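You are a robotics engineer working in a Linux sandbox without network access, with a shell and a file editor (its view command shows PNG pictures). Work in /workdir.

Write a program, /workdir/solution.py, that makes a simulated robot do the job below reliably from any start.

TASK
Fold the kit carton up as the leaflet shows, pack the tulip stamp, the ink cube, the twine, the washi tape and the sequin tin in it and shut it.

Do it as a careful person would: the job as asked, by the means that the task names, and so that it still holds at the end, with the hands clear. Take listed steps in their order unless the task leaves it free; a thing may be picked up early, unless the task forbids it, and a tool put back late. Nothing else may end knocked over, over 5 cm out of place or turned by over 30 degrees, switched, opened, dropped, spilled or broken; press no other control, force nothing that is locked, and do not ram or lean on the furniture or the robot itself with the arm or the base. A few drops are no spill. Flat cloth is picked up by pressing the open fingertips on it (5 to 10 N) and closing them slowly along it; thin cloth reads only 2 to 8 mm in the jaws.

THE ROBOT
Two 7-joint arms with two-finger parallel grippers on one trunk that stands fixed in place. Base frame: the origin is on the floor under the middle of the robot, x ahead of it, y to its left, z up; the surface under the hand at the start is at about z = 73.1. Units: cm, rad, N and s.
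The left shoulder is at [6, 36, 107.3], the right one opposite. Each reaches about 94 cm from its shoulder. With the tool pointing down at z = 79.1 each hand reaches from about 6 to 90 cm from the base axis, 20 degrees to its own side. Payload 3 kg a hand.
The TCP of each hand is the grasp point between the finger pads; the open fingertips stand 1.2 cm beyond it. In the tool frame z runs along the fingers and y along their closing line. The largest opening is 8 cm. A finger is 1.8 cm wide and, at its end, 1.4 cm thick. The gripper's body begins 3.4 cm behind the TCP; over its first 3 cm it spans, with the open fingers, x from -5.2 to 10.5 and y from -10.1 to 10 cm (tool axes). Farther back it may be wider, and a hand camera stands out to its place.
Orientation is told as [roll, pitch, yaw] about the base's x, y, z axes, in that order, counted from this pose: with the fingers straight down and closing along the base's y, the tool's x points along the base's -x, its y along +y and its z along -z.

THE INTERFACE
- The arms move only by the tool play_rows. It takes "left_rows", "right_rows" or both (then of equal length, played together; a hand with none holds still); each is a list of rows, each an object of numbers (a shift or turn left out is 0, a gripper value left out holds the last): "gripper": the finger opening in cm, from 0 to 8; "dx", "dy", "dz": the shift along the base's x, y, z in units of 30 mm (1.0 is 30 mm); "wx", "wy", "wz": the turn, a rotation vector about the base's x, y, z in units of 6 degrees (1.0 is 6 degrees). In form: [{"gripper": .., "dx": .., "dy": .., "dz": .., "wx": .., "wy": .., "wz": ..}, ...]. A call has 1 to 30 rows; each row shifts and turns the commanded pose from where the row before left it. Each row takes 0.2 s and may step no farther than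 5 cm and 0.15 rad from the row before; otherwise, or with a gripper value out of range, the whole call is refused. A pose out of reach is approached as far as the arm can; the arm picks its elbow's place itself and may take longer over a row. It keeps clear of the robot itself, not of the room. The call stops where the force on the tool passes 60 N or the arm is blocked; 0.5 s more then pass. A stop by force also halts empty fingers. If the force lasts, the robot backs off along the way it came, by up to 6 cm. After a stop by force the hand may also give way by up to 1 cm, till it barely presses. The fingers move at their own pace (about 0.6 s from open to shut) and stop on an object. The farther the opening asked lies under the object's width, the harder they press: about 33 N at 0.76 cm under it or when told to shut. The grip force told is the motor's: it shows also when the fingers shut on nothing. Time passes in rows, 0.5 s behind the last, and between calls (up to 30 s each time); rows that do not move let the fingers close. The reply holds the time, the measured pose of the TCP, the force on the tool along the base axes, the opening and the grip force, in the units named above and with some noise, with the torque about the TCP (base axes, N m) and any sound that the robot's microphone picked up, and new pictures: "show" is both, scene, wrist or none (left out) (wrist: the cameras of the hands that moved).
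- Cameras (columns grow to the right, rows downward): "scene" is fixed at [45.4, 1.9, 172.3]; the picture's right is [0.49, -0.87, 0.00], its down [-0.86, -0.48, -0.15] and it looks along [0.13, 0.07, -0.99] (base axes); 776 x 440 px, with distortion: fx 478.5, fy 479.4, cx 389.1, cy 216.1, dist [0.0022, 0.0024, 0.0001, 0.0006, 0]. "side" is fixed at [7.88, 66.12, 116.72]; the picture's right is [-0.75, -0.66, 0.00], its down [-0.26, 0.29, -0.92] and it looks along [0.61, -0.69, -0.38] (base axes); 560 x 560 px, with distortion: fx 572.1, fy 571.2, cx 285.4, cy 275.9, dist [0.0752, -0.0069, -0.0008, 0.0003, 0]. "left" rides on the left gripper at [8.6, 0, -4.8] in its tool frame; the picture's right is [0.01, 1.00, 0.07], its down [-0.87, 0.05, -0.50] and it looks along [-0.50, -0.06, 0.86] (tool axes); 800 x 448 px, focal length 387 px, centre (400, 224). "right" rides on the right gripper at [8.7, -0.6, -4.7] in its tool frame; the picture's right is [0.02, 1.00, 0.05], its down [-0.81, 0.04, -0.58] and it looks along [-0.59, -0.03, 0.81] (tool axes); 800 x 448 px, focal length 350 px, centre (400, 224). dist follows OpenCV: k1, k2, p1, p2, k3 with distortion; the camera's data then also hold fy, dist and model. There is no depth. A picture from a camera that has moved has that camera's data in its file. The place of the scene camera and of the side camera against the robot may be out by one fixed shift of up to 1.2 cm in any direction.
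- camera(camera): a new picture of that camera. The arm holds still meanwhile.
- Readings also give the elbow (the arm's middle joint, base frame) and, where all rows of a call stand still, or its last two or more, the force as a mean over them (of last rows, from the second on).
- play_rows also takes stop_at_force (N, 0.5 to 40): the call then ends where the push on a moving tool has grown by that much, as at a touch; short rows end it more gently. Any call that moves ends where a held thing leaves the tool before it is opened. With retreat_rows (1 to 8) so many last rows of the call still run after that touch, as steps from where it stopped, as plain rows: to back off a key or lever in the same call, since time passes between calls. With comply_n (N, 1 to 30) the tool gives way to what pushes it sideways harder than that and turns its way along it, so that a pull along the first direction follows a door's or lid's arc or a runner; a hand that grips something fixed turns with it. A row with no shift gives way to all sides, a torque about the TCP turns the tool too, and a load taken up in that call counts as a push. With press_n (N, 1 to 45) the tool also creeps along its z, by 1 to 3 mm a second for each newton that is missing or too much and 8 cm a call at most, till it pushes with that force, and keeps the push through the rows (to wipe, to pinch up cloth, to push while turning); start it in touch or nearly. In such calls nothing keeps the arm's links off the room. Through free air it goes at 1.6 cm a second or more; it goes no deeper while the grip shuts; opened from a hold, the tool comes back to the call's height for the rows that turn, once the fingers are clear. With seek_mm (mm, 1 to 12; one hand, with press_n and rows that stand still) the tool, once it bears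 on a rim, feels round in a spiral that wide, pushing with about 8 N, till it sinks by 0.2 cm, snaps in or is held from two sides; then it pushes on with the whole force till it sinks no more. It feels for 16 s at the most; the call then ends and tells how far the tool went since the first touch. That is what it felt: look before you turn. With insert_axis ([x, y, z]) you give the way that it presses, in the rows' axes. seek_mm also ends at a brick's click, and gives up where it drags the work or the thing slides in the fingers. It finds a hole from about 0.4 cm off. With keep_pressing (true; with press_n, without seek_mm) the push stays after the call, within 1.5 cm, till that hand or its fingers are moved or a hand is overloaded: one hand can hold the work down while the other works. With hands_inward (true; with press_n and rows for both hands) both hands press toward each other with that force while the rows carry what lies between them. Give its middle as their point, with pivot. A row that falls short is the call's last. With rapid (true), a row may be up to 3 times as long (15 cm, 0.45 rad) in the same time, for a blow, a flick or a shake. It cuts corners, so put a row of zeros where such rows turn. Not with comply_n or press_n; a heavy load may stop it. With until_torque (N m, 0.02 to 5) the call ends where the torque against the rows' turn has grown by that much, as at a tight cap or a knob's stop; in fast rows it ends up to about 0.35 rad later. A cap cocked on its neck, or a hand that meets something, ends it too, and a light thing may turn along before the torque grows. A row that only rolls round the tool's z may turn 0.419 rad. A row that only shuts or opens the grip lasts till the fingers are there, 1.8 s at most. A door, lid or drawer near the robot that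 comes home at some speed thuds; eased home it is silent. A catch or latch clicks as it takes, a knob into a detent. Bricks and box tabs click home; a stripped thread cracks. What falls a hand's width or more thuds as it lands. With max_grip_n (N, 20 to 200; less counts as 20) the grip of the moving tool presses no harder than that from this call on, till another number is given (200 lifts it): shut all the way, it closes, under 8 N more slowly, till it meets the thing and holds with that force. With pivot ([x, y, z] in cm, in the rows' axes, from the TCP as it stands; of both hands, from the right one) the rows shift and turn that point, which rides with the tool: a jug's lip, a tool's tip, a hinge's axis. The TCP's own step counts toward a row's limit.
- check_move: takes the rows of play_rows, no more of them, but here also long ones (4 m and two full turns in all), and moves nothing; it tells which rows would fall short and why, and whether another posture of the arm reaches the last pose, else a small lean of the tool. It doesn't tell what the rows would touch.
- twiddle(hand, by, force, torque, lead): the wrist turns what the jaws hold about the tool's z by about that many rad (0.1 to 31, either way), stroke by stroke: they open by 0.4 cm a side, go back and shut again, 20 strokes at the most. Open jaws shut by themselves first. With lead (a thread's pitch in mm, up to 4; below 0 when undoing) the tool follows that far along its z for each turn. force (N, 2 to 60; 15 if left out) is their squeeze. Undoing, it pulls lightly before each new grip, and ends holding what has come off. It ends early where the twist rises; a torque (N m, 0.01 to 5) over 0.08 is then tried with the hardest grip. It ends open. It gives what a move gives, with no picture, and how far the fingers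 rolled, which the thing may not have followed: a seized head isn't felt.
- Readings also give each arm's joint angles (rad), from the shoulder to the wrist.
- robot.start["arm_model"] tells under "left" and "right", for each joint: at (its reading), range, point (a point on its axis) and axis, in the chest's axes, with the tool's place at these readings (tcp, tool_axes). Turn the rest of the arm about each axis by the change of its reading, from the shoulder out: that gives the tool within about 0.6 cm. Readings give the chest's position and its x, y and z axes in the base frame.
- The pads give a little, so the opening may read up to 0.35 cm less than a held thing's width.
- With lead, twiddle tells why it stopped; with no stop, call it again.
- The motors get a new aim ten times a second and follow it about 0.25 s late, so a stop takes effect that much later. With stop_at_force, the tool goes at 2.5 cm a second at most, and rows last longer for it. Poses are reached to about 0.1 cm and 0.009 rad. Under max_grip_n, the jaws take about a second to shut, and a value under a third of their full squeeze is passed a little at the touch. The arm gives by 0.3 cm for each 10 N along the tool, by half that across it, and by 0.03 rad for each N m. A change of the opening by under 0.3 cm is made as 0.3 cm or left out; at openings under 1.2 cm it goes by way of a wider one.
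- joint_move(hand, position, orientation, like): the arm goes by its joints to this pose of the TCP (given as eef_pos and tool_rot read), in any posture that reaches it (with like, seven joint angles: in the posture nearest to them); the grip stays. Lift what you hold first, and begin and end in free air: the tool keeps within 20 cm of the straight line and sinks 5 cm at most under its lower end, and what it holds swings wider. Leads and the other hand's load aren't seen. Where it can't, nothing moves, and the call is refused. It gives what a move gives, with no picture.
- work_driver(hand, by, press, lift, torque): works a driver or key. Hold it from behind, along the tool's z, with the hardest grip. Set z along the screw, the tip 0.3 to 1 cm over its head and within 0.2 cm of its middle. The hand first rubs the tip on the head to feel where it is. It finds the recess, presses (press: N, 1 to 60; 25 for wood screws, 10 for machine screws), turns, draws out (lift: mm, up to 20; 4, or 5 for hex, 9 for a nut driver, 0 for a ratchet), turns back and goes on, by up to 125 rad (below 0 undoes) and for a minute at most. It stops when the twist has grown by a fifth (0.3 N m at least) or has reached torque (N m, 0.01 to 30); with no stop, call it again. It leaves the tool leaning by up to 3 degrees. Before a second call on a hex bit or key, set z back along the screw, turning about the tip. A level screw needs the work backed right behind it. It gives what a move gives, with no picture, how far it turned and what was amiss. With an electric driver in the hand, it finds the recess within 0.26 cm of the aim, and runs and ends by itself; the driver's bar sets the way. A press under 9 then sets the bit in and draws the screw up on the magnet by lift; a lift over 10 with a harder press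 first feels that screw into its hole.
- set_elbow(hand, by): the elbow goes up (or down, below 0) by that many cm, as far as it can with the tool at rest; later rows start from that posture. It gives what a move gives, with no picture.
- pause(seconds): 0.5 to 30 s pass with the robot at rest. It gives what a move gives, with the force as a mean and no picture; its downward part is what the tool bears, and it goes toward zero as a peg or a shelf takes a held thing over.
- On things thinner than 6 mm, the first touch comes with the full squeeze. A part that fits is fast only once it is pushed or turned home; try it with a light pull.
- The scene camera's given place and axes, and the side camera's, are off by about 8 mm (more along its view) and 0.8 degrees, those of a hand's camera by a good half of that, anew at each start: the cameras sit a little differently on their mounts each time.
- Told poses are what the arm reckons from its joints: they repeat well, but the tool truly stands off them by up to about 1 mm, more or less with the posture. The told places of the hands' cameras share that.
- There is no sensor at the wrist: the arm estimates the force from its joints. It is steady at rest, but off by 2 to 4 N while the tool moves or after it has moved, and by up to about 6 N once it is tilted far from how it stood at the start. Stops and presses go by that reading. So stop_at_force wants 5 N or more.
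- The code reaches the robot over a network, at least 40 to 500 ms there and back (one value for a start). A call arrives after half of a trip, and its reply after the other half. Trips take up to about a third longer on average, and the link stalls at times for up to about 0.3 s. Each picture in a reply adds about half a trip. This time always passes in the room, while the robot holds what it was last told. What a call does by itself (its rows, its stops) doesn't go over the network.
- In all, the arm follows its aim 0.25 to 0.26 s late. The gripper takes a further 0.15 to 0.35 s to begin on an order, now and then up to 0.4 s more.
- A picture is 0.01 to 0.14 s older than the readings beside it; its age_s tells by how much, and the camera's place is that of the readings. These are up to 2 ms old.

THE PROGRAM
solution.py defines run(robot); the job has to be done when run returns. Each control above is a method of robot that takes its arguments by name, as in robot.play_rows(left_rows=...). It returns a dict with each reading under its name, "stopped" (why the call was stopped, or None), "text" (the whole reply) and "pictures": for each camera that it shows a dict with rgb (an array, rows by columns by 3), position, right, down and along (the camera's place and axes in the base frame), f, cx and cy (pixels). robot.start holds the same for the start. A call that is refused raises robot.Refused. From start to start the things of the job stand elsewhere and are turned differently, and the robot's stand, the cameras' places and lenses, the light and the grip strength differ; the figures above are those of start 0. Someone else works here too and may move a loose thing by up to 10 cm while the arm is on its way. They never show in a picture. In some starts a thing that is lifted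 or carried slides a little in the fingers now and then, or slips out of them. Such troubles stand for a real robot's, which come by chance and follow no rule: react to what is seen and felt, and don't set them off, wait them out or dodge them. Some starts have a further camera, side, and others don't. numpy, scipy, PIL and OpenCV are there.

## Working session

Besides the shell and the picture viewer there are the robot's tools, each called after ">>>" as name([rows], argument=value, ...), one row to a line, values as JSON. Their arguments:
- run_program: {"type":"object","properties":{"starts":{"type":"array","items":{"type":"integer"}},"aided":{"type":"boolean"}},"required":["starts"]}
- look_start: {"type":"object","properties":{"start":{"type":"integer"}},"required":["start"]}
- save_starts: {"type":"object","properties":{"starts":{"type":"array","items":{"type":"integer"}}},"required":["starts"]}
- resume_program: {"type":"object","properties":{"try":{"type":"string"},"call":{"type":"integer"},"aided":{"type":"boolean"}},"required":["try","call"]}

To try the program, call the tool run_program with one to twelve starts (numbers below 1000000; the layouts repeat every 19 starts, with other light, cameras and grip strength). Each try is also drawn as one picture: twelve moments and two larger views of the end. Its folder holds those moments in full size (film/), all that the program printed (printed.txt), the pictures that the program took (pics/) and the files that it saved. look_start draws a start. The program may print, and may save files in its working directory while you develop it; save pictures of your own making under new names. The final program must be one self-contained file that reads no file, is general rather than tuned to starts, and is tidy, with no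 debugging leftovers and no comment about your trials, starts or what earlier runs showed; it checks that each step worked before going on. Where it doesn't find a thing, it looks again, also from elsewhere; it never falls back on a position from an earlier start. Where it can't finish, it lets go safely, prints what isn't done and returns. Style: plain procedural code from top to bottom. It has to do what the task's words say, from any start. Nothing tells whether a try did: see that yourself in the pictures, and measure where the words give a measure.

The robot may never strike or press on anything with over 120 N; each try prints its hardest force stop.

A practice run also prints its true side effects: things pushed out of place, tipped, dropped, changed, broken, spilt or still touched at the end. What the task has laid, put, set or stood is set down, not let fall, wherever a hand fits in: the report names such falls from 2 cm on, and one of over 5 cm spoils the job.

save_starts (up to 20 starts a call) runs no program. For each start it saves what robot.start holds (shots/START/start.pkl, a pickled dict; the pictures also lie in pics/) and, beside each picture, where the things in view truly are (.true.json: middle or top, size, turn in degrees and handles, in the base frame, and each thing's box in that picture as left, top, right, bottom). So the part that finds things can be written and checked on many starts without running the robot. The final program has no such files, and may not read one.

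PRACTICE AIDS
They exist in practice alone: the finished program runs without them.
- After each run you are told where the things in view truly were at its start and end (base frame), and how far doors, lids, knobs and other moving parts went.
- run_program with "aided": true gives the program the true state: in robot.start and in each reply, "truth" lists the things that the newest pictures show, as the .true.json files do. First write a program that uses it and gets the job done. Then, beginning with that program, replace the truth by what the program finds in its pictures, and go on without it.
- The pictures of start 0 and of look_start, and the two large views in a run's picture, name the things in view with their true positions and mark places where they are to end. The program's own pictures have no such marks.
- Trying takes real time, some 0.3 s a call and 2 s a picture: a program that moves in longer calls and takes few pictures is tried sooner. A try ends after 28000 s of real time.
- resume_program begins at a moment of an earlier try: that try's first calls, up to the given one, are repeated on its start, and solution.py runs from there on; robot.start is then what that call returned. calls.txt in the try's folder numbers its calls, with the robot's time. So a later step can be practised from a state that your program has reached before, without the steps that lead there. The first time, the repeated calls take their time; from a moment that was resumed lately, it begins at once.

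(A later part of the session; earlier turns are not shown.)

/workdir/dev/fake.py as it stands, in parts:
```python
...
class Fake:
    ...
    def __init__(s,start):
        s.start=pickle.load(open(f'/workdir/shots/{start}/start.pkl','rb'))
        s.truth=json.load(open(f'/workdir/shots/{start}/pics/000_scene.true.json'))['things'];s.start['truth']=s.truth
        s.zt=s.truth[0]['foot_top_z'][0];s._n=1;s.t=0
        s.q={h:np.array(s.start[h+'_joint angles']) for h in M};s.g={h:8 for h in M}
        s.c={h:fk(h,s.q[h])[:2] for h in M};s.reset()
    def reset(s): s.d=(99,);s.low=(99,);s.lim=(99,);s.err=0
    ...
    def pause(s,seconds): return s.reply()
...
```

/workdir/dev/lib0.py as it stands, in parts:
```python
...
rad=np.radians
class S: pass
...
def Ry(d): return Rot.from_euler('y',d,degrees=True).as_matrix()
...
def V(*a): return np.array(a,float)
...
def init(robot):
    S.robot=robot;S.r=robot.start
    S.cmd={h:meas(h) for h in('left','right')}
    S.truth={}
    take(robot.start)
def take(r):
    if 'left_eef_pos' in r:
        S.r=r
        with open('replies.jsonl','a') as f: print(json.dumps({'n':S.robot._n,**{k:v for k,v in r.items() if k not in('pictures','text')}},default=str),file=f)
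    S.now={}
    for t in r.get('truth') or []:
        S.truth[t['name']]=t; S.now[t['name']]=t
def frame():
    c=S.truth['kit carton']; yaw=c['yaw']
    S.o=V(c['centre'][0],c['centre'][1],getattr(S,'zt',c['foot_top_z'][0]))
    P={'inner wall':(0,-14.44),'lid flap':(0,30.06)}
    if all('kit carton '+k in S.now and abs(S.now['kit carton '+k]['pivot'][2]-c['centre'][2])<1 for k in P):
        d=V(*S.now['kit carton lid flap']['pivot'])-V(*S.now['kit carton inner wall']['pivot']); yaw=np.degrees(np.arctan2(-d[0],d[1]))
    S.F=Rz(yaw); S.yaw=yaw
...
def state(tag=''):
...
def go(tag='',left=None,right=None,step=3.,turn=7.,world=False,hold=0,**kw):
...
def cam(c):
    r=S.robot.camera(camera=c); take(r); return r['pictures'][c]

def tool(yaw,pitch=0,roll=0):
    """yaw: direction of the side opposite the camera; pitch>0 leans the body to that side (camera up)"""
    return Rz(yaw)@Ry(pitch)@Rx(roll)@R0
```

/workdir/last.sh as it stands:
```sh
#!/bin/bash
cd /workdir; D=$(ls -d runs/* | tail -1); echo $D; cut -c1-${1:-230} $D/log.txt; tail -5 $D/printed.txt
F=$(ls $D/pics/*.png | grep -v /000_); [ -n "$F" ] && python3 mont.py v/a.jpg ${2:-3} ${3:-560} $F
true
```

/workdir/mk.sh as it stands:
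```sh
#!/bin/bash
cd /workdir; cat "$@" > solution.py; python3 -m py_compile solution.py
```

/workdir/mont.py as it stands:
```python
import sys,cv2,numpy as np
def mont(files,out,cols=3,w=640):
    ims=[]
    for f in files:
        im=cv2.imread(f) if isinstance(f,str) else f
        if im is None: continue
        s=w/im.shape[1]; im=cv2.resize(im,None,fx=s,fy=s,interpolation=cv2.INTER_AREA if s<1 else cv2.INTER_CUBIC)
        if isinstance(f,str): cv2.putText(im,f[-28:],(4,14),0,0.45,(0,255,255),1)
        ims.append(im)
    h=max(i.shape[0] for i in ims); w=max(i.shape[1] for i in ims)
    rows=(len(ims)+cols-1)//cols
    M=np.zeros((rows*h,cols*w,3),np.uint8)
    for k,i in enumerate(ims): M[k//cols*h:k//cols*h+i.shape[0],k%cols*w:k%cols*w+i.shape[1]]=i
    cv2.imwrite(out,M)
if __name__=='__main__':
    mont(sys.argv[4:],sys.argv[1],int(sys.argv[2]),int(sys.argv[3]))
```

View /workdir/v/a.jpg

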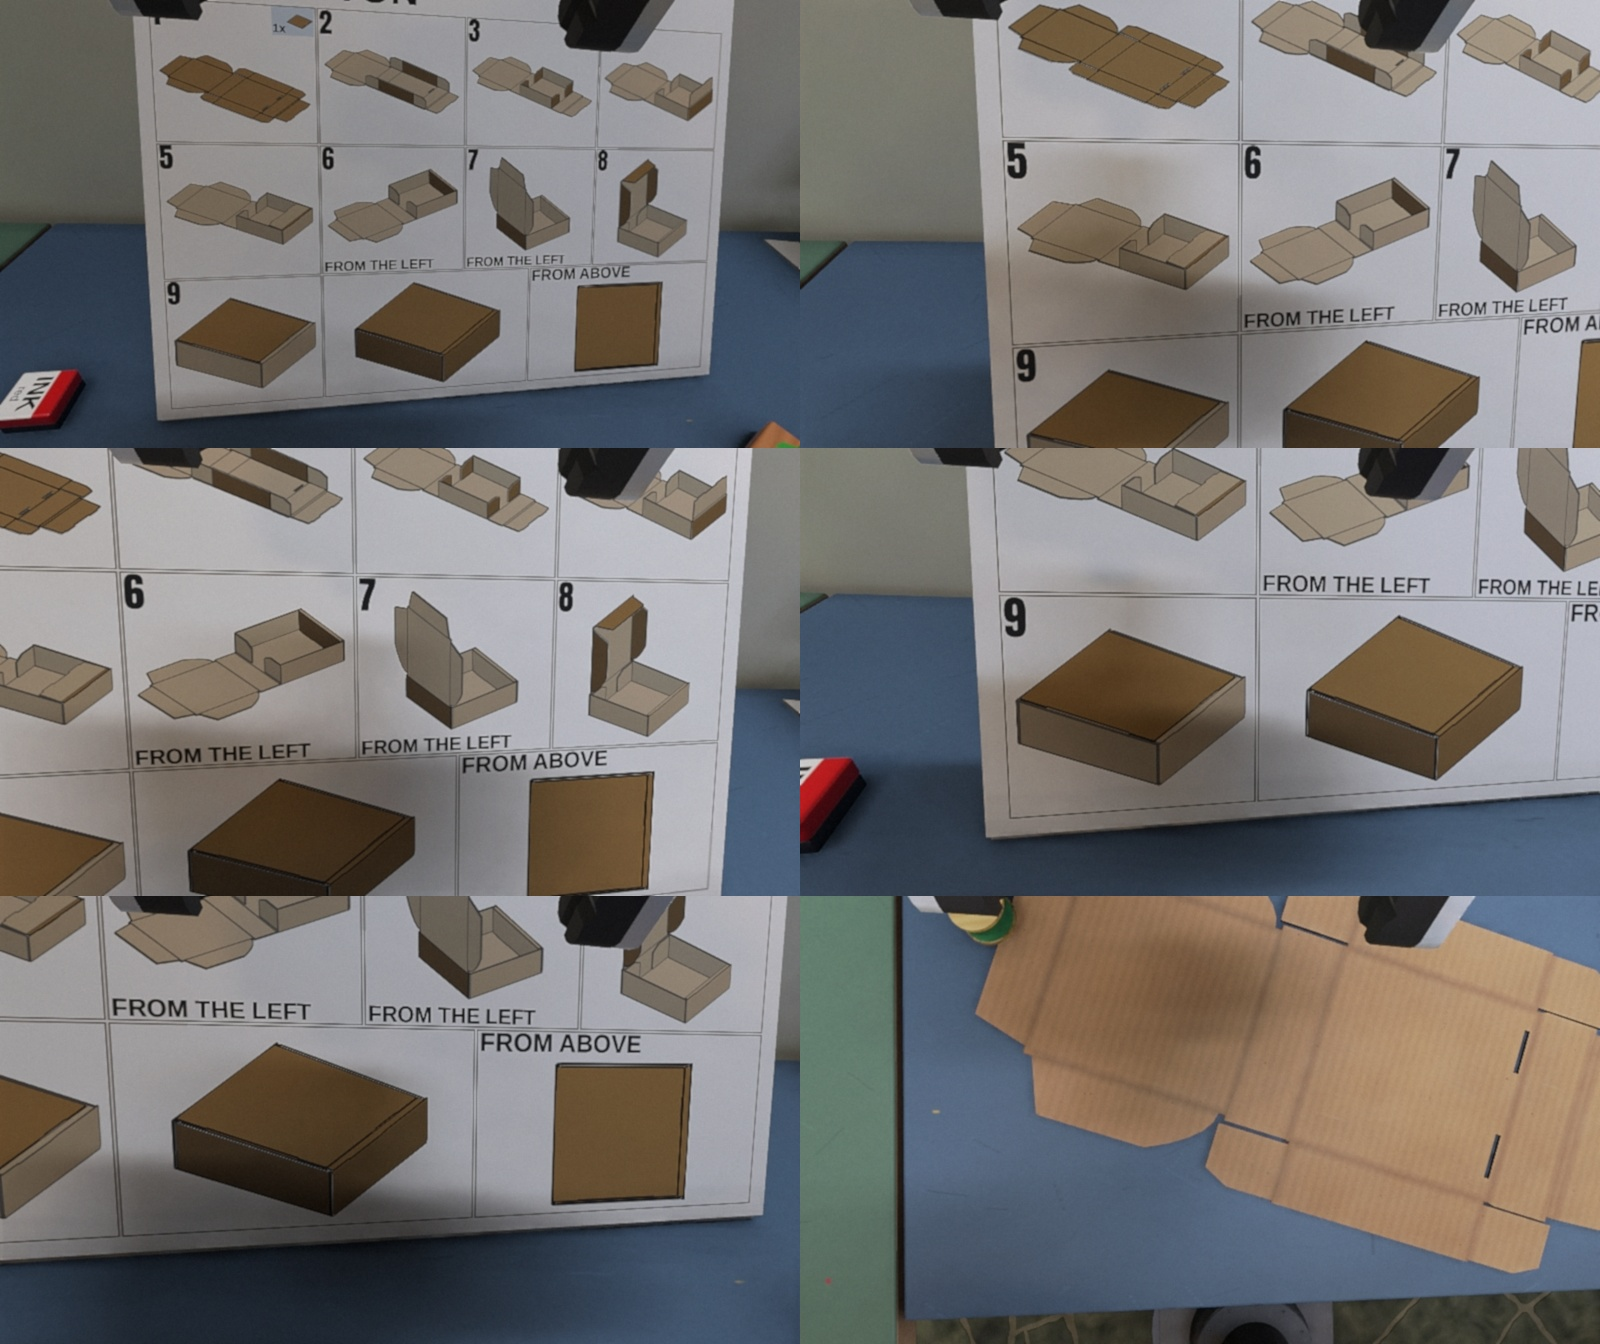

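```bash
cd /workdir && cat > dev/e6.py <<'E'
def run(robot):
    init(robot);frame();state('start')
    RL=tool(90,35)
    R=Ry(-2)@tool(90)
    go('a',left=[((3,13,12),RL,8)],right=[((-14,-15,12),R,0)])
    go('',left=[((4,1,3),RL)],hold=1)
    go('press',left=[((4,1,0.6),RL)],step=.3,hold=2)
    S.show=['right']
    e=-13.0
    tip=V(0,-1.4,1.2)
    def at(x,z): return (V(x,-7,z)-R@tip,R,0)
    go('',right=[at(e-1,10),at(e-1,3)],hold=1)
    def ang(): return S.truth['kit carton left side']['now']
    def bite(a1,pre=.9):
        a0=ang();x=lambda a:e+5.1-5.1*np.cos(rad(a));z=lambda a:5.1*np.sin(rad(a));dz=min(z(a0),1.2)
        go('',right=[at(x(a0)-.9,1.5+z(a0)-dz)],step=1)
        go('',right=[at(x(a0)-.9,z(a0)-dz)],step=.4)
        go('push',right=[at(x(a0)+pre,z(a0)-dz)],step=.3)
        go(f'a{a1}',right=[at(x(a)+pre,z(a)-dz) for a in np.linspace(a0,a1,10)],step=.4,hold=2)
        go('back',right=[at(e-1,z(a1)-dz)],step=.5,hold=3)
    bite(28);bite(45,.6);bite(70,.5)
    go('x',left=[((4,1,3),RL),((2,7,3),RL,3)],hold=1)
    go('press',left=[((2,7,.4),RL)],step=.3,hold=2)
    R=tool(90,-18)
    for x,z,h in((-8.3,3,2),(-7.2,3,2),(-6.3,3,2),(-6.3,3,28),(-5.2,3,2),(-5.2,2.2,2),(-5.2,1.6,2)):
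        a0=ang()
        go('y',right=[at(-14,max(.4,min(3,5.1*np.sin(rad(a0))-1.2)))],step=1)
        go(f'fold{x}',right=[at(e+5.1-5.1*np.cos(rad(a))+.2,min(3,5.1*np.sin(rad(a))-1.2)) for a in np.arange(a0,70,6)]+[at(x,3),at(x,z)],step=.5,hold=h)
        if np.linalg.norm(S.r['right_contact_force'])>20: break
        go('back',right=[at(x,3),at(-14,3)],step=.5,hold=3)
    cam('side')
    go('back',right=[at(x,3),at(-14,3)],step=.5,hold=3)
    go('up',right=[at(-14,12)],left=[((2,12,14),RL,3)],step=1)
    take(robot.pause(seconds=30));state('30s')
    cam('side')
E
./mk.sh dev/lib0.py dev/e6.py; python3 dev/fake.py 13
```

```text
a d low lim(0.34, 'r4') 
press d low(0.4, 'lbbox') lim(0.34, 'r4') Traceback (most recent call last):
  File "/workdir/dev/fake.py", line 48, in <module>
    m.state=st;m.run(f)
               ~~~~~^^^
  File "/workdir/solution.py", line 112, in run
    bite(28);bite(45,.6);bite(70,.5)
    ~~~~^^^^
  File "/workdir/solution.py", line 106, in bite
    a0=ang();x=lambda a:e+5.1-5.1*np.cos(rad(a));z=lambda a:5.1*np.sin(rad(a));dz=min(z(a0),1.2)
  File "/workdir/solution.py", line 104, in ang
    def ang(): return S.truth['kit carton left side']['now']
                      ~~~~~~~^^^^^^^^^^^^^^^^^^^^^^^^
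KeyError: 'kit carton left side'
```

```bash
cd /workdir && python3 - <<'E'
s=open('dev/fake.py').read()
s=s.replace("s.start['truth']=s.truth\n","s.start['truth']=s.truth\n        for k in ('left side','right side','left front ear','right front ear','front wall'):\n            if not any(t['name']=='kit carton '+k for t in s.truth): s.truth.append({'name':'kit carton '+k,'now':0.})\n",1)
open('dev/fake.py','w').write(s)
E
python3 dev/fake.py 13
```

```text
a d low lim(0.34, 'r4') 
press d low(0.4, 'lbbox') lim(0.34, 'r4') 
push d(4.9, 'l5', 'body2') low(0.4, 'lbbox') lim 
a28 d(5.4, 'cam', 'body') low(0.4, 'lbbox') lim 
back d(5.9, 'cam', 'body') low(0.4, 'lbbox') lim 
push d(5.8, 'body', 'body2') low(0.4, 'lbbox') lim 
a45 d(4.8, 'cam', 'body') low(0.4, 'lbbox') lim 
back d(5.2, 'cam', 'body') low(0.4, 'lbbox') lim 
push d(5.8, 'body', 'body2') low(0.4, 'lbbox') lim 
a70 d(3.0, 'cam', 'body') low(0.4, 'lbbox') lim 
back d(3.5, 'cam', 'body') low(0.4, 'lbbox') lim 
press d low(0.2, 'lbbox') lim 
y d low(0.2, 'lbbox') lim 
fold-8.3 d low(0.2, 'lbbox') lim 
back d low(0.2, 'lbbox') lim 
y d low(0.2, 'lbbox') lim 
fold-7.2 d low(0.2, 'lbbox') lim 
back d low(0.2, 'lbbox') lim 
y d low(0.2, 'lbbox') lim 
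fold-6.3 d low(0.2, 'lbbox') lim 
back d low(0.2, 'lbbox') lim 
y d low(0.2, 'lbbox') lim 
fold-6.3 d low(0.2, 'lbbox') lim 
back d low(0.2, 'lbbox') lim 
y d low(0.2, 'lbbox') lim 
fold-5.2 d low(0.2, 'lbbox') lim 
back d low(0.2, 'lbbox') lim 
y d low(0.2, 'lbbox') lim 
fold-5.2 d low(0.2, 'lbbox') lim 
back d low(0.2, 'lbbox') lim 
y d low(0.2, 'lbbox') lim 
fold-5.2 d low(0.2, 'lbbox') lim 
back d low(0.2, 'lbbox') lim 
back d low(0.2, 'lbbox') lim 
up d low(1.1, 'lbbox') lim 
```

>>> run_program(starts=[13], aided=true)

```text
start 13: the program ran to its end; ended at 99 s after 31 calls; force stops 0; side effects: none; picture: runs/016_start13/film.png
truly, at the start (base frame, cm): kit carton middle [57.2, -1.3, 73.4], turned -9.0 degrees; tulip stamp middle [81.4, 0.3, 74.3], turned 153.0 degrees; kit carton inside top [57.3, -1.1, 73.6], turned -9.0 degrees; ink cube middle [78.8, 13.1, 74.2], turned -39.0 degrees; twine middle [71.6, -18.4, 74.3], turned -81.0 degrees; washi tape middle [80.9, -32.5, 74.1], turned 16.0 degrees; sequin tin middle [77.4, -5.0, 74.2], turned -159.0 degrees; kit carton lid middle [60.6, 20.4, 73.4], turned to 0.0 degrees (shut 90.0, open 0.0); kit carton back wall middle [58.9, 9.8, 73.4], turned to -0.0 degrees (shut 90.0, open 0.0); kit carton left lid wing middle [51.0, 22.2, 73.4], turned to 0.0 degrees (shut 90.0, open 0.0); kit carton left back ear middle [48.4, 11.4, 73.4], turned to 0.0 degrees (shut 90.0, open 0.0); kit carton right lid wing middle [70.2, 19.3, 73.4], turned to 0.0 degrees (shut 90.0, open 0.0); kit carton lid flap middle [62.1, 30.5, 73.4], turned to 0.0 degrees (shut 90.0, open 0.0); kit carton right back ear middle [69.5, 8.2, 73.4], turned to 0.0 degrees (shut 90.0, open 0.0); kit carton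 inner wall middle [54.7, -18.0, 73.4], turned to 0.0 degrees (shut 90.0, open 0.0); kit carton wall top middle [55.1, -15.2, 73.4], turned to -0.0 degrees (shut 90.0, open 0.0)
truly, at the end (base frame, cm): kit carton middle [59.0, -0.8, 73.4], turned 3.0 degrees; tulip stamp middle [81.4, 0.3, 74.3], turned 153.0 degrees; kit carton inside top [58.9, -0.6, 73.6], turned 3.0 degrees; ink cube middle [78.8, 13.1, 74.2], turned -39.0 degrees; twine middle [71.6, -18.4, 74.3], turned -81.0 degrees; washi tape middle [80.9, -32.5, 74.1], turned 16.0 degrees; sequin tin middle [77.4, -5.0, 74.2], turned -159.0 degrees; kit carton back wall middle [58.3, 10.4, 73.4], turned to -0.0 degrees (shut 90.0, open 0.0); kit carton left side middle [48.7, -1.4, 74.8], turned to 33.1 degrees (shut 90.0, open 0.0); kit carton left front ear middle [49.3, -12.6, 74.8], turned to 0.0 degrees (shut 90.0, open 0.0); kit carton right back ear middle [69.0, 11.0, 73.4], turned to 0.1 degrees (shut 90.0, open 0.0); kit carton lid middle [57.7, 21.1, 73.4], turned to 0.0 degrees (shut 90.0, open 0.0); kit carton left back ear middle [48.1, 9.8, 74.8], turned to 0.0 degrees (shut 90.0, open 0.0); kit carton right lid wing middle [67.4, 22.0, 73.4], turned to 0.0 degrees (shut 90.0, open 0.0); kit carton right side middle [69.7, -0.2, 73.4], turned to 0.0 degrees (shut 90.0, open 0.0); kit carton left lid wing middle [48.1, 20.9, 73.4], turned to 0.0 degrees (shut 90.0, open 0.0)
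truly, parts that move: kit carton lid turns from 90 (shut) to 0 (open) degrees: 0 at the start, -0.2 to 0 on the way, 0 at the end; kit carton back wall turns from 90 (shut) to 0 (open) degrees: -0 at the start, -0 to 0.1 on the way, -0 at the end; kit carton left lid wing turns from 90 (shut) to 0 (open) degrees: 0 at the start, 0 to 0 on the way, 0 at the end; kit carton left back ear turns from 90 (shut) to 0 (open) degrees: 0 at the start, 0 to 0 on the way, 0 at the end; kit carton right lid wing turns from 90 (shut) to 0 (open) degrees: 0 at the start, 0 to 0 on the way, 0 at the end; kit carton lid flap turns from 90 (shut) to 0 (open) degrees: 0 at the start, 0 to 0 on the way, 0 at the end; kit carton right back ear turns from 90 (shut) to 0 (open) degrees: 0 at the start, 0 to 0.1 on the way, 0.1 at the end; kit carton inner wall turns from 90 (shut) to 0 (open) degrees: 0 at the start, 0 to 0 on the way, -0 at the end
```

```bash
cd /workdir && ./last.sh 150 2 560
```

```text
runs/016_start13
start t0 n1 L[-2.66,17.73,30.14] F[0,0,0] g8.0 R[-4.29,-24.87,32.88] F[0,0,0] g8.0 C[0.0,0.0,0.1] y-0 t0 
a t3 n2 L[3.05,12.96,11.92] F[0,0,-2] g8.0 R[-13.95,-15.03,11.92] F[0,-1,-1] g0.0 C[0.0,0.0,0.1] y-0 t0 
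press t8 n4 L[4.27,0.92,1.72] F[-3,0,24] g8.0 R[-14.0,-15.05,11.95] F[1,-2,-1] g0.0 C[0.2,0.0,0.1] y-0 t0 
push t14 n8 R[-13.94,-7.1,1.25] F[-15,0,5] g0.0 C[0.6,0.1,0.1] y1 t0 
a28 t17 n9 R[-13.22,-7.2,3.32] F[-11,-3,-2] g0.0 C[0.7,0.1,0.1] y1 t0 Ls=25
back t19 n10 R[-15.38,-7.02,3.51] F[0,-2,0] g0.0 C[0.5,0.1,0.1] y1 t0 Ls=6
push t23 n13 R[-14.27,-7.05,1.22] F[-16,-2,8] g0.0 C[0.5,0.1,0.1] y1 t0 Ls=6
a45 t26 n14 R[-12.59,-7.16,4.0] F[-9,-2,0] g0.0 C[0.6,0.1,0.1] y1 t0 Ls=39
back t28 n15 R[-15.37,-7.02,4.06] F[2,-1,0] g0.0 C[0.5,0.1,0.1] y1 t0 Ls=16
push t32 n18 R[-13.81,-7.05,1.24] F[-5,-2,1] g0.0 C[0.5,0.1,0.1] y1 t0 Ls=15
a70 t37 n19 R[-10.68,-7.04,4.7] F[-7,0,1] g0.0 C[0.6,0.1,0.1] y1 t0 Ls=69
back t40 n20 R[-15.36,-7.06,4.6] F[0,-1,0] g0.0 C[0.5,0.1,0.1] y1 t0 Ls=33
x t42 n21 R[-15.34,-7.04,4.58] F[1,-2,0] g0.0 C[0.2,0.1,0.1] y1 t0 Ls=33
press t45 n22 R[-15.38,-7.07,4.61] F[1,-2,0] g0.0 C[0.5,0.1,0.1] y1 t0 Ls=33
y t46 n23 R[-15.34,-7.52,2.67] F[0,-1,-1] g0.0 C[0.5,0.1,0.1] y1 t0 Ls=33
fold-8.3 t51 n24 R[-9.74,-7.52,4.47] F[-10,-5,10] g0.0 C[1.3,0.5,0.1] y4 t0 Ls=67
back t55 n25 R[-15.36,-7.43,4.01] F[1,-1,0] g0.0 C[1.2,0.4,0.1] y4 t0 Ls=35
y t56 n26 R[-15.34,-7.4,2.72] F[0,-1,-1] g0.0 C[1.2,0.4,0.1] y4 t0 Ls=35
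fold-7.2 t61 n27 R[-8.88,-7.89,4.32] F[-15,-15,12] g0.0 C[2.7,1.3,0.1] y13 t0 Ls=40
back t65 n29 R[-15.34,-7.49,4.07] F[0,0,-1] g0.0 C[2.2,0.6,0.1] y12 t0 Ls=33
up t68 n30 R[-15.32,-7.45,13.04] F[-1,1,-2] g0.0 C[1.7,0.8,0.1] y12 t0 Ls=33
30s t99 n31 R[-15.32,-7.44,13.04] F[-1,0,-2] g0.0 C[1.7,0.8,0.1] y12 t0 Ls=33
```

View /workdir/v/a.jpg

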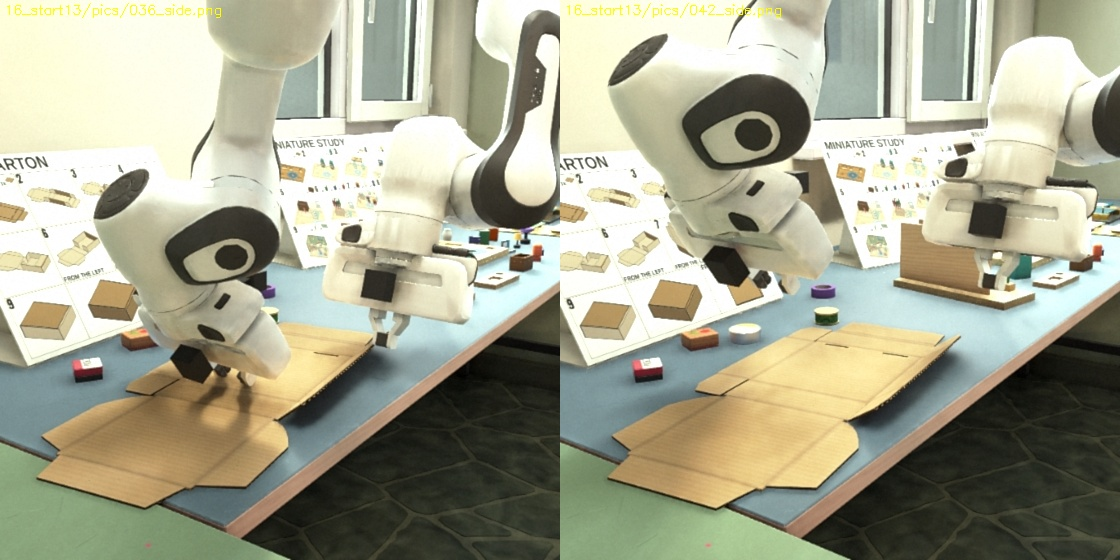

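```bash
cd /workdir && cat > dev/e6.py <<'E'
def run(robot):
    init(robot);frame();state('start')
    RL=tool(90,35)
    R=Ry(-2)@tool(90)
    go('a',left=[((3,13,12),RL,8)],right=[((-14,-15,12),R,0)])
    go('',left=[((4,2,3),RL)],hold=1)
    go('press',left=[((4,2,0.4),RL)],step=.3,hold=2)
    S.show=['right']
    e=-12.9
    tip=V(0,-1.4,1.2)
    def at(x,z): return (V(x,-6,z)-R@tip,R,0)
    go('',right=[at(e-1,10),at(e-1,3)],hold=1)
    def ang(): return S.truth['kit carton left side']['now']
    def bite(a1,pre=.9):
        a0=ang();x=lambda a:e+5.1-5.1*np.cos(rad(a));z=lambda a:5.1*np.sin(rad(a));dz=min(z(a0),1.2)
        go('',right=[at(x(a0)-.9,1.5+z(a0)-dz)],step=1)
        go('',right=[at(x(a0)-.9,z(a0)-dz)],step=.4)
        go('',right=[at(x(a0)+pre,z(a0)-dz)],step=.3)
        go(f'a{a1}',right=[at(x(a)+pre,z(a)-dz) for a in np.linspace(a0,a1,10)],step=.4,hold=2)
        go('back',right=[at(e-1,z(a1)-dz)],step=.5,hold=3)
    bite(28);bite(45,.6);bite(60,.5)
    R=Ry(-20)@tool(90,-18)
    def P(a):
        c,s=np.cos(rad(a)),np.sin(rad(a))
        return at(e+5.1-5.1*c+.35,5.1*s-.9) if a<70 else at(e+5.1-4.1*c,4.1*s+.15-.15*c)
    for a1,h in((90,2),(90,28),(105,2),(120,2),(135,2),(150,2),(165,2),(178,2)):
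        a0=ang()
        go('',right=[at(-14,max(.4,5.1*np.sin(rad(a0))-.9))],step=1)
        go(f'fold{a1}',right=[P(a) for a in np.linspace(max(a0,25),a1,16)],step=.8,hold=h)
        if np.linalg.norm(S.r['right_contact_force'])>18: break
        go('back',right=[P(a) for a in np.linspace(a1,70,8)]+[at(-14,4)],step=1,hold=3)
    cam('side')
    go('back',right=[P(a) for a in np.linspace(a1,70,8)]+[at(-14,4)],step=1,hold=3)
    go('up',right=[at(-14,12)],left=[((2,12,14),RL,8)],step=1)
    cam('side')
E
./mk.sh dev/lib0.py dev/e6.py; python3 dev/fake.py 13 | grep 'd('
```

```text
a28 d(5.3, 'cam', 'body') low(0.2, 'lbbox') lim 
back d(5.8, 'cam', 'body') low(0.2, 'lbbox') lim 
a45 d(4.7, 'cam', 'body') low(0.2, 'lbbox') lim 
back d(5.1, 'cam', 'body') low(0.2, 'lbbox') lim 
a60 d(3.7, 'cam', 'body') low(0.2, 'lbbox') lim 
back d(4.1, 'cam', 'body') low(0.2, 'lbbox') lim 
fold90 d(4.2, 'cam', 'body') low(-0.3, 'rbody') lim(0.0, 'r6') IKERR 0.018
back d(4.2, 'cam', 'body') low(0.2, 'lbbox') lim(0.06, 'r6') 
fold90 d(4.2, 'cam', 'body') low(-0.2, 'rbody') lim(0.0, 'r6') IKERR 0.014
back d(4.2, 'cam', 'body') low(0.2, 'lbbox') lim(0.06, 'r6') 
fold105 d(3.3, 'cam', 'body') low(-0.2, 'rbody') lim(0.0, 'r6') IKERR 0.012
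back d(3.3, 'cam', 'body') low(0.2, 'lbbox') lim(0.06, 'r6') 
fold120 d(2.6, 'cam', 'body') low(-0.2, 'rbody') lim(0.0, 'r6') IKERR 0.011
back d(2.6, 'cam', 'body') low(0.2, 'lbbox') lim(0.07, 'r6') 
fold135 d(2.1, 'cam', 'body') low(-0.2, 'rbody') lim(0.0, 'r6') IKERR 0.010
back d(2.1, 'cam', 'body') low(0.2, 'lbbox') lim(0.07, 'r6') 
fold150 d(1.9, 'cam', 'body') low(-0.2, 'rbody') lim(0.0, 'r6') IKERR 0.009
back d(1.9, 'cam', 'body') low(0.2, 'lbbox') lim(0.07, 'r6') 
fold165 d(1.8, 'cam', 'body') low(-0.2, 'rbody') lim(0.0, 'r6') IKERR 0.008
back d(1.8, 'cam', 'body') low(0.2, 'lbbox') lim(0.07, 'r6') 
fold178 d(1.8, 'cam', 'body') low(-0.2, 'rbody') lim(0.0, 'r6') IKERR 0.008
back d(1.8, 'cam', 'body') low(-0.0, 'rbody') lim(0.07, 'r6') 
back d(1.8, 'cam', 'body') low(-0.0, 'rbody') lim(0.07, 'r6') 
```

```bash
cd /workdir && sed -i 's/R=Ry(-20)@tool(90,-18)/R=Ry(-8)@tool(90,-18)/; s/max(.4,5.1/max(.7,5.1/' dev/e6.py; ./mk.sh dev/lib0.py dev/e6.py; python3 dev/fake.py 13 | grep 'd(' | tail -3
```

```text
fold178 d(1.7, 'cam', 'body2') low(0.2, 'lbbox') lim(0.24, 'r6') 
back d(1.7, 'cam', 'body2') low(0.2, 'lbbox') lim(0.32, 'r6') 
back d(1.7, 'cam', 'body2') low(0.2, 'lbbox') lim(0.32, 'r6') 
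```

>>> run_program(starts=[13], aided=true)

```text
start 13: the program ran to its end; ended at 98 s after 38 calls; force stops 0; side effects: none; picture: runs/017_start13/film.png
truly, at the start (base frame, cm): kit carton middle [57.2, -1.3, 73.4], turned -9.0 degrees; tulip stamp middle [81.4, 0.3, 74.3], turned 153.0 degrees; kit carton inside top [57.3, -1.1, 73.6], turned -9.0 degrees; ink cube middle [78.8, 13.1, 74.2], turned -39.0 degrees; twine middle [71.6, -18.4, 74.3], turned -81.0 degrees; washi tape middle [80.9, -32.5, 74.1], turned 16.0 degrees; sequin tin middle [77.4, -5.0, 74.2], turned -159.0 degrees; kit carton lid middle [60.6, 20.4, 73.4], turned to 0.0 degrees (shut 90.0, open 0.0); kit carton back wall middle [58.9, 9.8, 73.4], turned to -0.0 degrees (shut 90.0, open 0.0); kit carton left lid wing middle [51.0, 22.2, 73.4], turned to 0.0 degrees (shut 90.0, open 0.0); kit carton left back ear middle [48.4, 11.4, 73.4], turned to 0.0 degrees (shut 90.0, open 0.0); kit carton right lid wing middle [70.2, 19.3, 73.4], turned to 0.0 degrees (shut 90.0, open 0.0); kit carton lid flap middle [62.1, 30.5, 73.4], turned to 0.0 degrees (shut 90.0, open 0.0); kit carton right back ear middle [69.5, 8.2, 73.4], turned to 0.0 degrees (shut 90.0, open 0.0); kit carton inner wall middle [54.7, -18.0, 73.4], turned to 0.0 degrees (shut 90.0, open 0.0); kit carton wall top middle [55.1, -15.2, 73.4], turned to -0.0 degrees (shut 90.0, open 0.0)
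truly, at the end (base frame, cm): kit carton middle [57.3, -0.3, 73.4], turned -8.0 degrees; tulip stamp middle [81.4, 0.3, 74.3], turned 153.0 degrees; kit carton inside top [57.3, -0.2, 73.6], turned -8.0 degrees; ink cube middle [78.8, 13.1, 74.2], turned -39.0 degrees; twine middle [71.6, -18.4, 74.3], turned -81.0 degrees; washi tape middle [80.9, -32.5, 74.1], turned 16.0 degrees; sequin tin middle [77.4, -5.0, 74.2], turned -159.0 degrees; kit carton left front ear middle [46.6, -10.2, 75.7], turned to 0.0 degrees (shut 90.0, open 0.0); kit carton left side middle [48.1, 0.9, 75.8], turned to 64.4 degrees (shut 90.0, open 0.0); kit carton back wall middle [58.8, 10.8, 73.4], turned to -0.0 degrees (shut 90.0, open 0.0); kit carton right back ear middle [69.3, 9.3, 73.4], turned to 0.0 degrees (shut 90.0, open 0.0); kit carton left back ear middle [49.6, 12.0, 75.7], turned to 0.0 degrees (shut 90.0, open 0.0); kit carton lid middle [60.2, 21.4, 73.4], turned to 0.0 degrees (shut 90.0, open 0.0); kit carton right lid wing middle [69.8, 20.4, 73.4], turned to 0.0 degrees (shut 90.0, open 0.0); kit carton right side middle [67.9, -1.8, 73.4], turned to 0.0 degrees (shut 90.0, open 0.0); kit carton front wall middle [55.8, -11.5, 73.4], turned to 0.0 degrees (shut 90.0, open 0.0)
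truly, parts that move: kit carton lid turns from 90 (shut) to 0 (open) degrees: 0 at the start, 0 to 0 on the way, 0 at the end; kit carton back wall turns from 90 (shut) to 0 (open) degrees: -0 at the start, -0 to -0 on the way, -0 at the end; kit carton left lid wing turns from 90 (shut) to 0 (open) degrees: 0 at the start, 0 to 0 on the way, 0 at the end; kit carton left back ear turns from 90 (shut) to 0 (open) degrees: 0 at the start, 0 to 0 on the way, 0 at the end; kit carton right lid wing turns from 90 (shut) to 0 (open) degrees: 0 at the start, 0 to 0 on the way, 0 at the end; kit carton lid flap turns from 90 (shut) to 0 (open) degrees: 0 at the start, 0 to 0 on the way, 0 at the end; kit carton right back ear turns from 90 (shut) to 0 (open) degrees: 0 at the start, 0 to 0 on the way, 0 at the end; kit carton inner wall turns from 90 (shut) to 0 (open) degrees: 0 at the start, 0 to 0 on the way, -0 at the end
```

```bash
cd /workdir && ./last.sh 150 2 560
```

```text
runs/017_start13
start t0 n1 L[-2.66,17.73,30.14] F[0,0,0] g8.0 R[-4.29,-24.87,32.88] F[0,0,0] g8.0 C[0.0,0.0,0.1] y-0 t0 
a t3 n2 L[3.05,12.96,11.92] F[0,0,-2] g8.0 R[-13.95,-15.03,11.92] F[0,-1,-1] g0.0 C[0.0,0.0,0.1] y-0 t0 
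press t8 n4 L[4.36,1.89,1.71] F[-3,0,28] g8.0 R[-14.01,-15.06,11.96] F[0,0,-1] g0.0 C[0.3,0.0,0.1] y-0 t0 
a28 t17 n9 R[-13.23,-6.2,3.25] F[-10,-4,-2] g0.0 C[0.8,0.2,0.1] y2 t0 Ls=24
back t19 n10 R[-15.25,-6.06,3.54] F[0,-1,-1] g0.0 C[0.6,0.2,0.1] y1 t0 Ls=6
a45 t26 n14 R[-12.46,-6.15,4.09] F[-9,-1,0] g0.0 C[0.7,0.1,0.1] y1 t0 Ls=42
back t28 n15 R[-15.25,-6.07,4.2] F[2,-1,-1] g0.0 C[0.6,0.2,0.1] y1 t0 Ls=17
a60 t37 n19 R[-11.39,-6.03,4.3] F[-6,-2,0] g0.0 C[0.6,0.2,0.1] y1 t0 Ls=60
back t40 n20 R[-15.23,-6.04,4.29] F[1,-2,0] g0.0 C[0.6,0.2,0.1] y1 t0 Ls=28
fold90 t46 n22 R[-9.43,-6.36,5.18] F[-5,-2,2] g0.0 C[0.6,0.2,0.1] y1 t0 Ls=85
back t50 n23 R[-15.44,-6.43,4.92] F[1,-1,-2] g0.0 C[0.6,0.2,0.1] y1 t0 Ls=43
fold90 t62 n26 R[-9.4,-6.38,5.15] F[-5,-1,-1] g0.0 C[0.6,0.2,0.1] y1 t0 Ls=86
back t65 n27 R[-15.43,-6.44,4.88] F[0,-1,0] g0.0 C[0.6,0.2,0.1] y1 t0 Ls=49
fold105 t71 n29 R[-8.31,-6.4,5.06] F[-4,0,0] g0.0 C[0.6,0.1,0.1] y1 t0 Ls=102
back t75 n30 R[-15.46,-6.47,4.87] F[1,0,-1] g0.0 C[0.6,0.1,0.1] y1 t0 Ls=54
fold120 t81 n32 R[-7.41,-6.43,4.84] F[-7,1,4] g0.0 C[0.6,0.1,0.1] y1 t0 Ls=114
back t84 n33 R[-15.42,-6.53,4.91] F[1,-1,0] g0.0 C[0.6,0.1,0.1] y1 t0 Ls=61
fold135 t90 n35 R[-6.73,-6.41,4.71] F[-16,-3,16] g0.0 C[0.9,0.3,0.1] y2 t0 Ls=114
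back t94 n37 R[-15.39,-6.53,4.91] F[1,-2,-2] g0.0 C[0.6,0.2,0.1] y2 t0 Ls=64
up t98 n38 R[-15.41,-6.52,12.81] F[0,-1,-3] g0.0 C[-0.1,1.0,0.1] y1 t0 Ls=64
```

```bash
cd /workdir && python3 - <<'E'
s=open('dev/e6.py').read()
s=s.replace("(4,2,3)","(7.6,2,3)").replace("(4,2,0.4)","(7.6,2,0.4)").replace("(2,12,14)","(7.6,2,14)")
s=s.replace("((90,2),(90,28),(105,2),(120,2),(135,2),(150,2),(165,2),(178,2))","((95,0),(95,5),(95,15),(95,30),(95,90),(120,0),(135,0),(150,0),(150,30),(165,0),(178,0),(178,30))")
s=s.replace("step=.8,hold=h)\n","step=.8,hold=2)\n        for i in range(0,h,30): take(robot.pause(seconds=min(h,30)))\n        if h: state(f'dwell{h}')\n")
open('dev/e6.py','w').write(s)
E
./mk.sh dev/lib0.py dev/e6.py; python3 dev/fake.py 13 | grep 'd(' | tail -3
```

```text
fold178 d(2.8, 'cam', 'body2') low(0.2, 'lbbox') lim(0.23, 'r6') 
back d(2.8, 'cam', 'body2') low(0.2, 'lbbox') lim(0.31, 'r6') 
back d(2.8, 'cam', 'body2') low(0.2, 'lbbox') lim(0.31, 'r6') 
```

>>> run_program(starts=[13], aided=true)

```text
start 13: the program ran to its end; ended at 326 s after 62 calls; force stops 0; side effects: none; picture: runs/018_start13/film.png
truly, at the start (base frame, cm): kit carton middle [57.2, -1.3, 73.4], turned -9.0 degrees; tulip stamp middle [81.4, 0.3, 74.3], turned 153.0 degrees; kit carton inside top [57.3, -1.1, 73.6], turned -9.0 degrees; ink cube middle [78.8, 13.1, 74.2], turned -39.0 degrees; twine middle [71.6, -18.4, 74.3], turned -81.0 degrees; washi tape middle [80.9, -32.5, 74.1], turned 16.0 degrees; sequin tin middle [77.4, -5.0, 74.2], turned -159.0 degrees; kit carton lid middle [60.6, 20.4, 73.4], turned to 0.0 degrees (shut 90.0, open 0.0); kit carton back wall middle [58.9, 9.8, 73.4], turned to -0.0 degrees (shut 90.0, open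 0.0); kit carton left lid wing middle [51.0, 22.2, 73.4], turned to 0.0 degrees (shut 90.0, open 0.0); kit carton left back ear middle [48.4, 11.4, 73.4], turned to 0.0 degrees (shut 90.0, open 0.0); kit carton right lid wing middle [70.2, 19.3, 73.4], turned to 0.0 degrees (shut 90.0, open 0.0); kit carton lid flap middle [62.1, 30.5, 73.4], turned to 0.0 degrees (shut 90.0, open 0.0); kit carton right back ear middle [69.5, 8.2, 73.4], turned to 0.0 degrees (shut 90.0, open 0.0); kit carton inner wall middle [54.7, -18.0, 73.4], turned to 0.0 degrees (shut 90.0, open 0.0); kit carton wall top middle [55.1, -15.2, 73.4], turned to -0.0 degrees (shut 90.0, open 0.0)
truly, at the end (base frame, cm): kit carton middle [57.4, -1.3, 73.4], turned -8.0 degrees; tulip stamp middle [81.4, 0.3, 74.3], turned 153.0 degrees; kit carton inside top [57.4, -1.1, 73.6], turned -8.0 degrees; ink cube middle [78.8, 13.1, 74.2], turned -39.0 degrees; twine middle [71.6, -18.4, 74.3], turned -81.0 degrees; washi tape middle [80.9, -32.5, 74.1], turned 16.0 degrees; sequin tin middle [77.4, -5.0, 74.2], turned -159.0 degrees; kit carton left front ear middle [46.1, -10.4, 76.1], turned to -38.4 degrees (shut 90.0, open 0.0); kit carton left side middle [49.4, -0.2, 76.0], turned to 93.2 degrees (shut 90.0, open 0.0); kit carton right side middle [68.0, -2.8, 73.4], turned to -0.0 degrees (shut 90.0, open 0.0); kit carton right back ear middle [69.5, 8.3, 73.4], turned to 0.1 degrees (shut 90.0, open 0.0); kit carton back wall middle [58.9, 9.8, 73.4], turned to -0.0 degrees (shut 90.0, open 0.0); kit carton right front ear middle [66.4, -13.9, 73.4], turned to 0.0 degrees (shut 90.0, open 0.0); kit carton front wall middle [55.8, -12.4, 73.4], turned to 0.0 degrees (shut 90.0, open 0.0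); kit carton left back ear middle [49.1, 10.5, 76.1], turned to -39.3 degrees (shut 90.0, open 0.0); kit carton wall top middle [55.4, -15.3, 73.4], turned to -0.0 degrees (shut 90.0, open 0.0)
truly, parts that move: kit carton lid turns from 90 (shut) to 0 (open) degrees: 0 at the start, 0 to 0 on the way, 0 at the end; kit carton back wall turns from 90 (shut) to 0 (open) degrees: -0 at the start, -0 to -0 on the way, -0 at the end; kit carton left lid wing turns from 90 (shut) to 0 (open) degrees: 0 at the start, 0 to 0 on the way, 0 at the end; kit carton left back ear turns from 90 (shut) to 0 (open) degrees: 0 at the start, -39.3 to 0 on the way, -39.3 at the end; kit carton right lid wing turns from 90 (shut) to 0 (open) degrees: 0 at the start, 0 to 0 on the way, 0 at the end; kit carton lid flap turns from 90 (shut) to 0 (open) degrees: 0 at the start, 0 to 0 on the way, 0 at the end; kit carton right back ear turns from 90 (shut) to 0 (open) degrees: 0 at the start, 0 to 0.1 on the way, 0.1 at the end; kit carton inner wall turns from 90 (shut) to 0 (open) degrees: 0 at the start, 0 to 0 on the way, 0 at the end
```

```bash
cd /workdir && ./last.sh 150 2 560
```

```text
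runs/018_start13
start t0 n1 L[-2.66,17.73,30.14] F[0,0,0] g8.0 R[-4.29,-24.87,32.88] F[0,0,0] g8.0 C[0.0,0.0,0.1] y-0 t0 
a t3 n2 L[3.05,12.96,11.92] F[0,0,-2] g8.0 R[-13.95,-15.03,11.92] F[0,-1,-1] g0.0 C[0.0,0.0,0.1] y-0 t0 
press t8 n4 L[7.98,1.88,1.71] F[-4,0,27] g8.0 R[-14.02,-15.07,11.97] F[1,0,-1] g0.0 C[0.4,-0.0,0.1] y-0 t0 
a28 t17 n9 R[-13.18,-6.18,3.24] F[-10,-4,-2] g0.0 C[0.8,0.1,0.1] y1 t0 Ls=23
back t19 n10 R[-15.3,-6.06,3.55] F[0,-2,0] g0.0 C[0.7,0.1,0.1] y1 t0 Ls=6
a45 t26 n14 R[-12.47,-6.16,4.04] F[-8,-1,-1] g0.0 C[0.7,0.0,0.1] y1 t0 Ls=41
back t28 n15 R[-15.28,-6.04,4.14] F[2,-2,0] g0.0 C[0.7,0.1,0.1] y1 t0 Ls=16
a60 t37 n19 R[-11.37,-6.06,4.27] F[-6,-2,-2] g0.0 C[0.7,0.0,0.1] y1 t0 Ls=60
back t40 n20 R[-15.19,-6.08,4.3] F[1,-2,1] g0.0 C[0.6,0.1,0.1] y1 t0 Ls=28
fold95 t46 n22 R[-9.06,-6.35,5.22] F[-4,0,2] g0.0 C[0.6,0.1,0.1] y1 t0 Ls=90
back t50 n23 R[-15.42,-6.39,4.91] F[1,0,-1] g0.0 C[0.6,0.1,0.1] y1 t0 Ls=45
fold95 t56 n25 R[-9.01,-6.4,5.16] F[-6,0,-1] g0.0 C[0.6,-0.0,0.1] y1 t0 Ls=90
dwell5 t61 n26 R[-9.01,-6.4,5.16] F[-6,0,-1] g0.0 C[0.6,-0.0,0.1] y1 t0 Ls=90
back t65 n27 R[-15.36,-6.46,4.9] F[0,-1,0] g0.0 C[0.6,-0.0,0.1] y1 t0 Ls=51
fold95 t71 n29 R[-8.92,-6.4,5.15] F[-4,0,-1] g0.0 C[0.6,-0.0,0.1] y1 t0 Ls=92
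dwell15 t86 n30 R[-8.91,-6.39,5.16] F[-4,0,-1] g0.0 C[0.6,-0.0,0.1] y1 t0 Ls=92
back t90 n31 R[-15.39,-6.46,4.9] F[1,-1,-1] g0.0 C[0.6,-0.0,0.1] y1 t0 Ls=53
fold95 t96 n33 R[-8.98,-6.41,5.11] F[-5,0,0] g0.0 C[0.6,-0.0,0.1] y1 t0 Ls=91
dwell30 t126 n34 R[-8.98,-6.41,5.11] F[-5,0,0] g0.0 C[0.6,-0.0,0.1] y1 t0 Ls=91
back t130 n35 R[-15.42,-6.44,4.85] F[0,-1,-1] g0.0 C[0.6,-0.0,0.1] y1 t0 Ls=53
fold95 t136 n37 R[-8.95,-6.42,5.07] F[-3,-1,-3] g0.0 C[0.6,-0.0,0.1] y1 t0 Ls=91
dwell90 t228 n40 R[-8.92,-6.43,5.08] F[-3,-1,-2] g0.0 C[0.6,-0.0,0.1] y1 t0 Ls=91
back t232 n41 R[-15.38,-6.45,4.8] F[0,-1,0] g0.0 C[0.6,-0.0,0.1] y1 t0 Ls=53
fold120 t237 n43 R[-7.21,-6.44,4.68] F[-5,1,1] g0.0 C[0.6,-0.0,0.1] y1 t0 Ls=118
back t241 n44 R[-15.39,-6.5,4.76] F[-1,-1,-1] g0.0 C[0.6,-0.0,0.1] y1 t0 Ls=61
fold135 t247 n46 R[-6.36,-6.43,4.05] F[-5,2,3] g0.0 C[0.6,-0.0,0.1] y1 t0 Ls=135 Lfe=-1
back t251 n47 R[-15.35,-6.53,4.79] F[1,0,0] g0.0 C[0.6,-0.0,0.1] y1 t0 Ls=70 Lfe=-1 Lbe=-1
fold150 t257 n49 R[-5.91,-6.42,3.47] F[-8,1,10] g0.0 C[0.7,0.0,0.1] y1 t0 Ls=143 Lfe=-19
back t261 n50 R[-15.44,-6.52,4.8] F[0,-1,0] g0.0 C[0.6,-0.0,0.1] y1 t0 Ls=78 Lfe=-6 Lbe=-6
fold150 t267 n52 R[-5.86,-6.42,3.47] F[-7,-2,10] g0.0 C[0.6,-0.0,0.1] y1 t0 Ls=144 Lfe=-21
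dwell30 t297 n53 R[-5.82,-6.41,3.43] F[-6,-2,9] g0.0 C[0.7,0.0,0.1] y1 t0 Ls=145 Lfe=-25
back t301 n54 R[-15.44,-6.52,4.85] F[2,1,0] g0.0 C[0.7,0.0,0.1] y1 t0 Ls=87 Lfe=-12 Lbe=-12
fold165 t307 n56 R[-5.33,-6.45,2.62] F[-6,-1,12] g0.0 C[0.7,0.0,0.1] y1 t0 Ls=159 Lfe=-71
back t311 n57 R[-15.39,-6.49,4.86] F[-1,-1,0] g0.0 C[0.7,0.0,0.1] y1 t0 Ls=90 Lfe=-34 Lbe=-34
fold178 t317 n59 R[-5.27,-6.49,2.46] F[-13,-3,29] g0.0 C[0.7,0.0,0.1] y1 t0 Ls=161 Lfe=-74
back t323 n61 R[-15.35,-6.57,4.84] F[1,1,1] g0.0 C[0.7,0.0,0.1] y1 t0 Ls=93 Lfe=-38 Lbe=-39
up t326 n62 R[-15.31,-6.62,12.8] F[0,0,-1] g0.0 C[0.2,0.0,0.1] y1 t0 Ls=93 Lfe=-38 Lbe=-39
```

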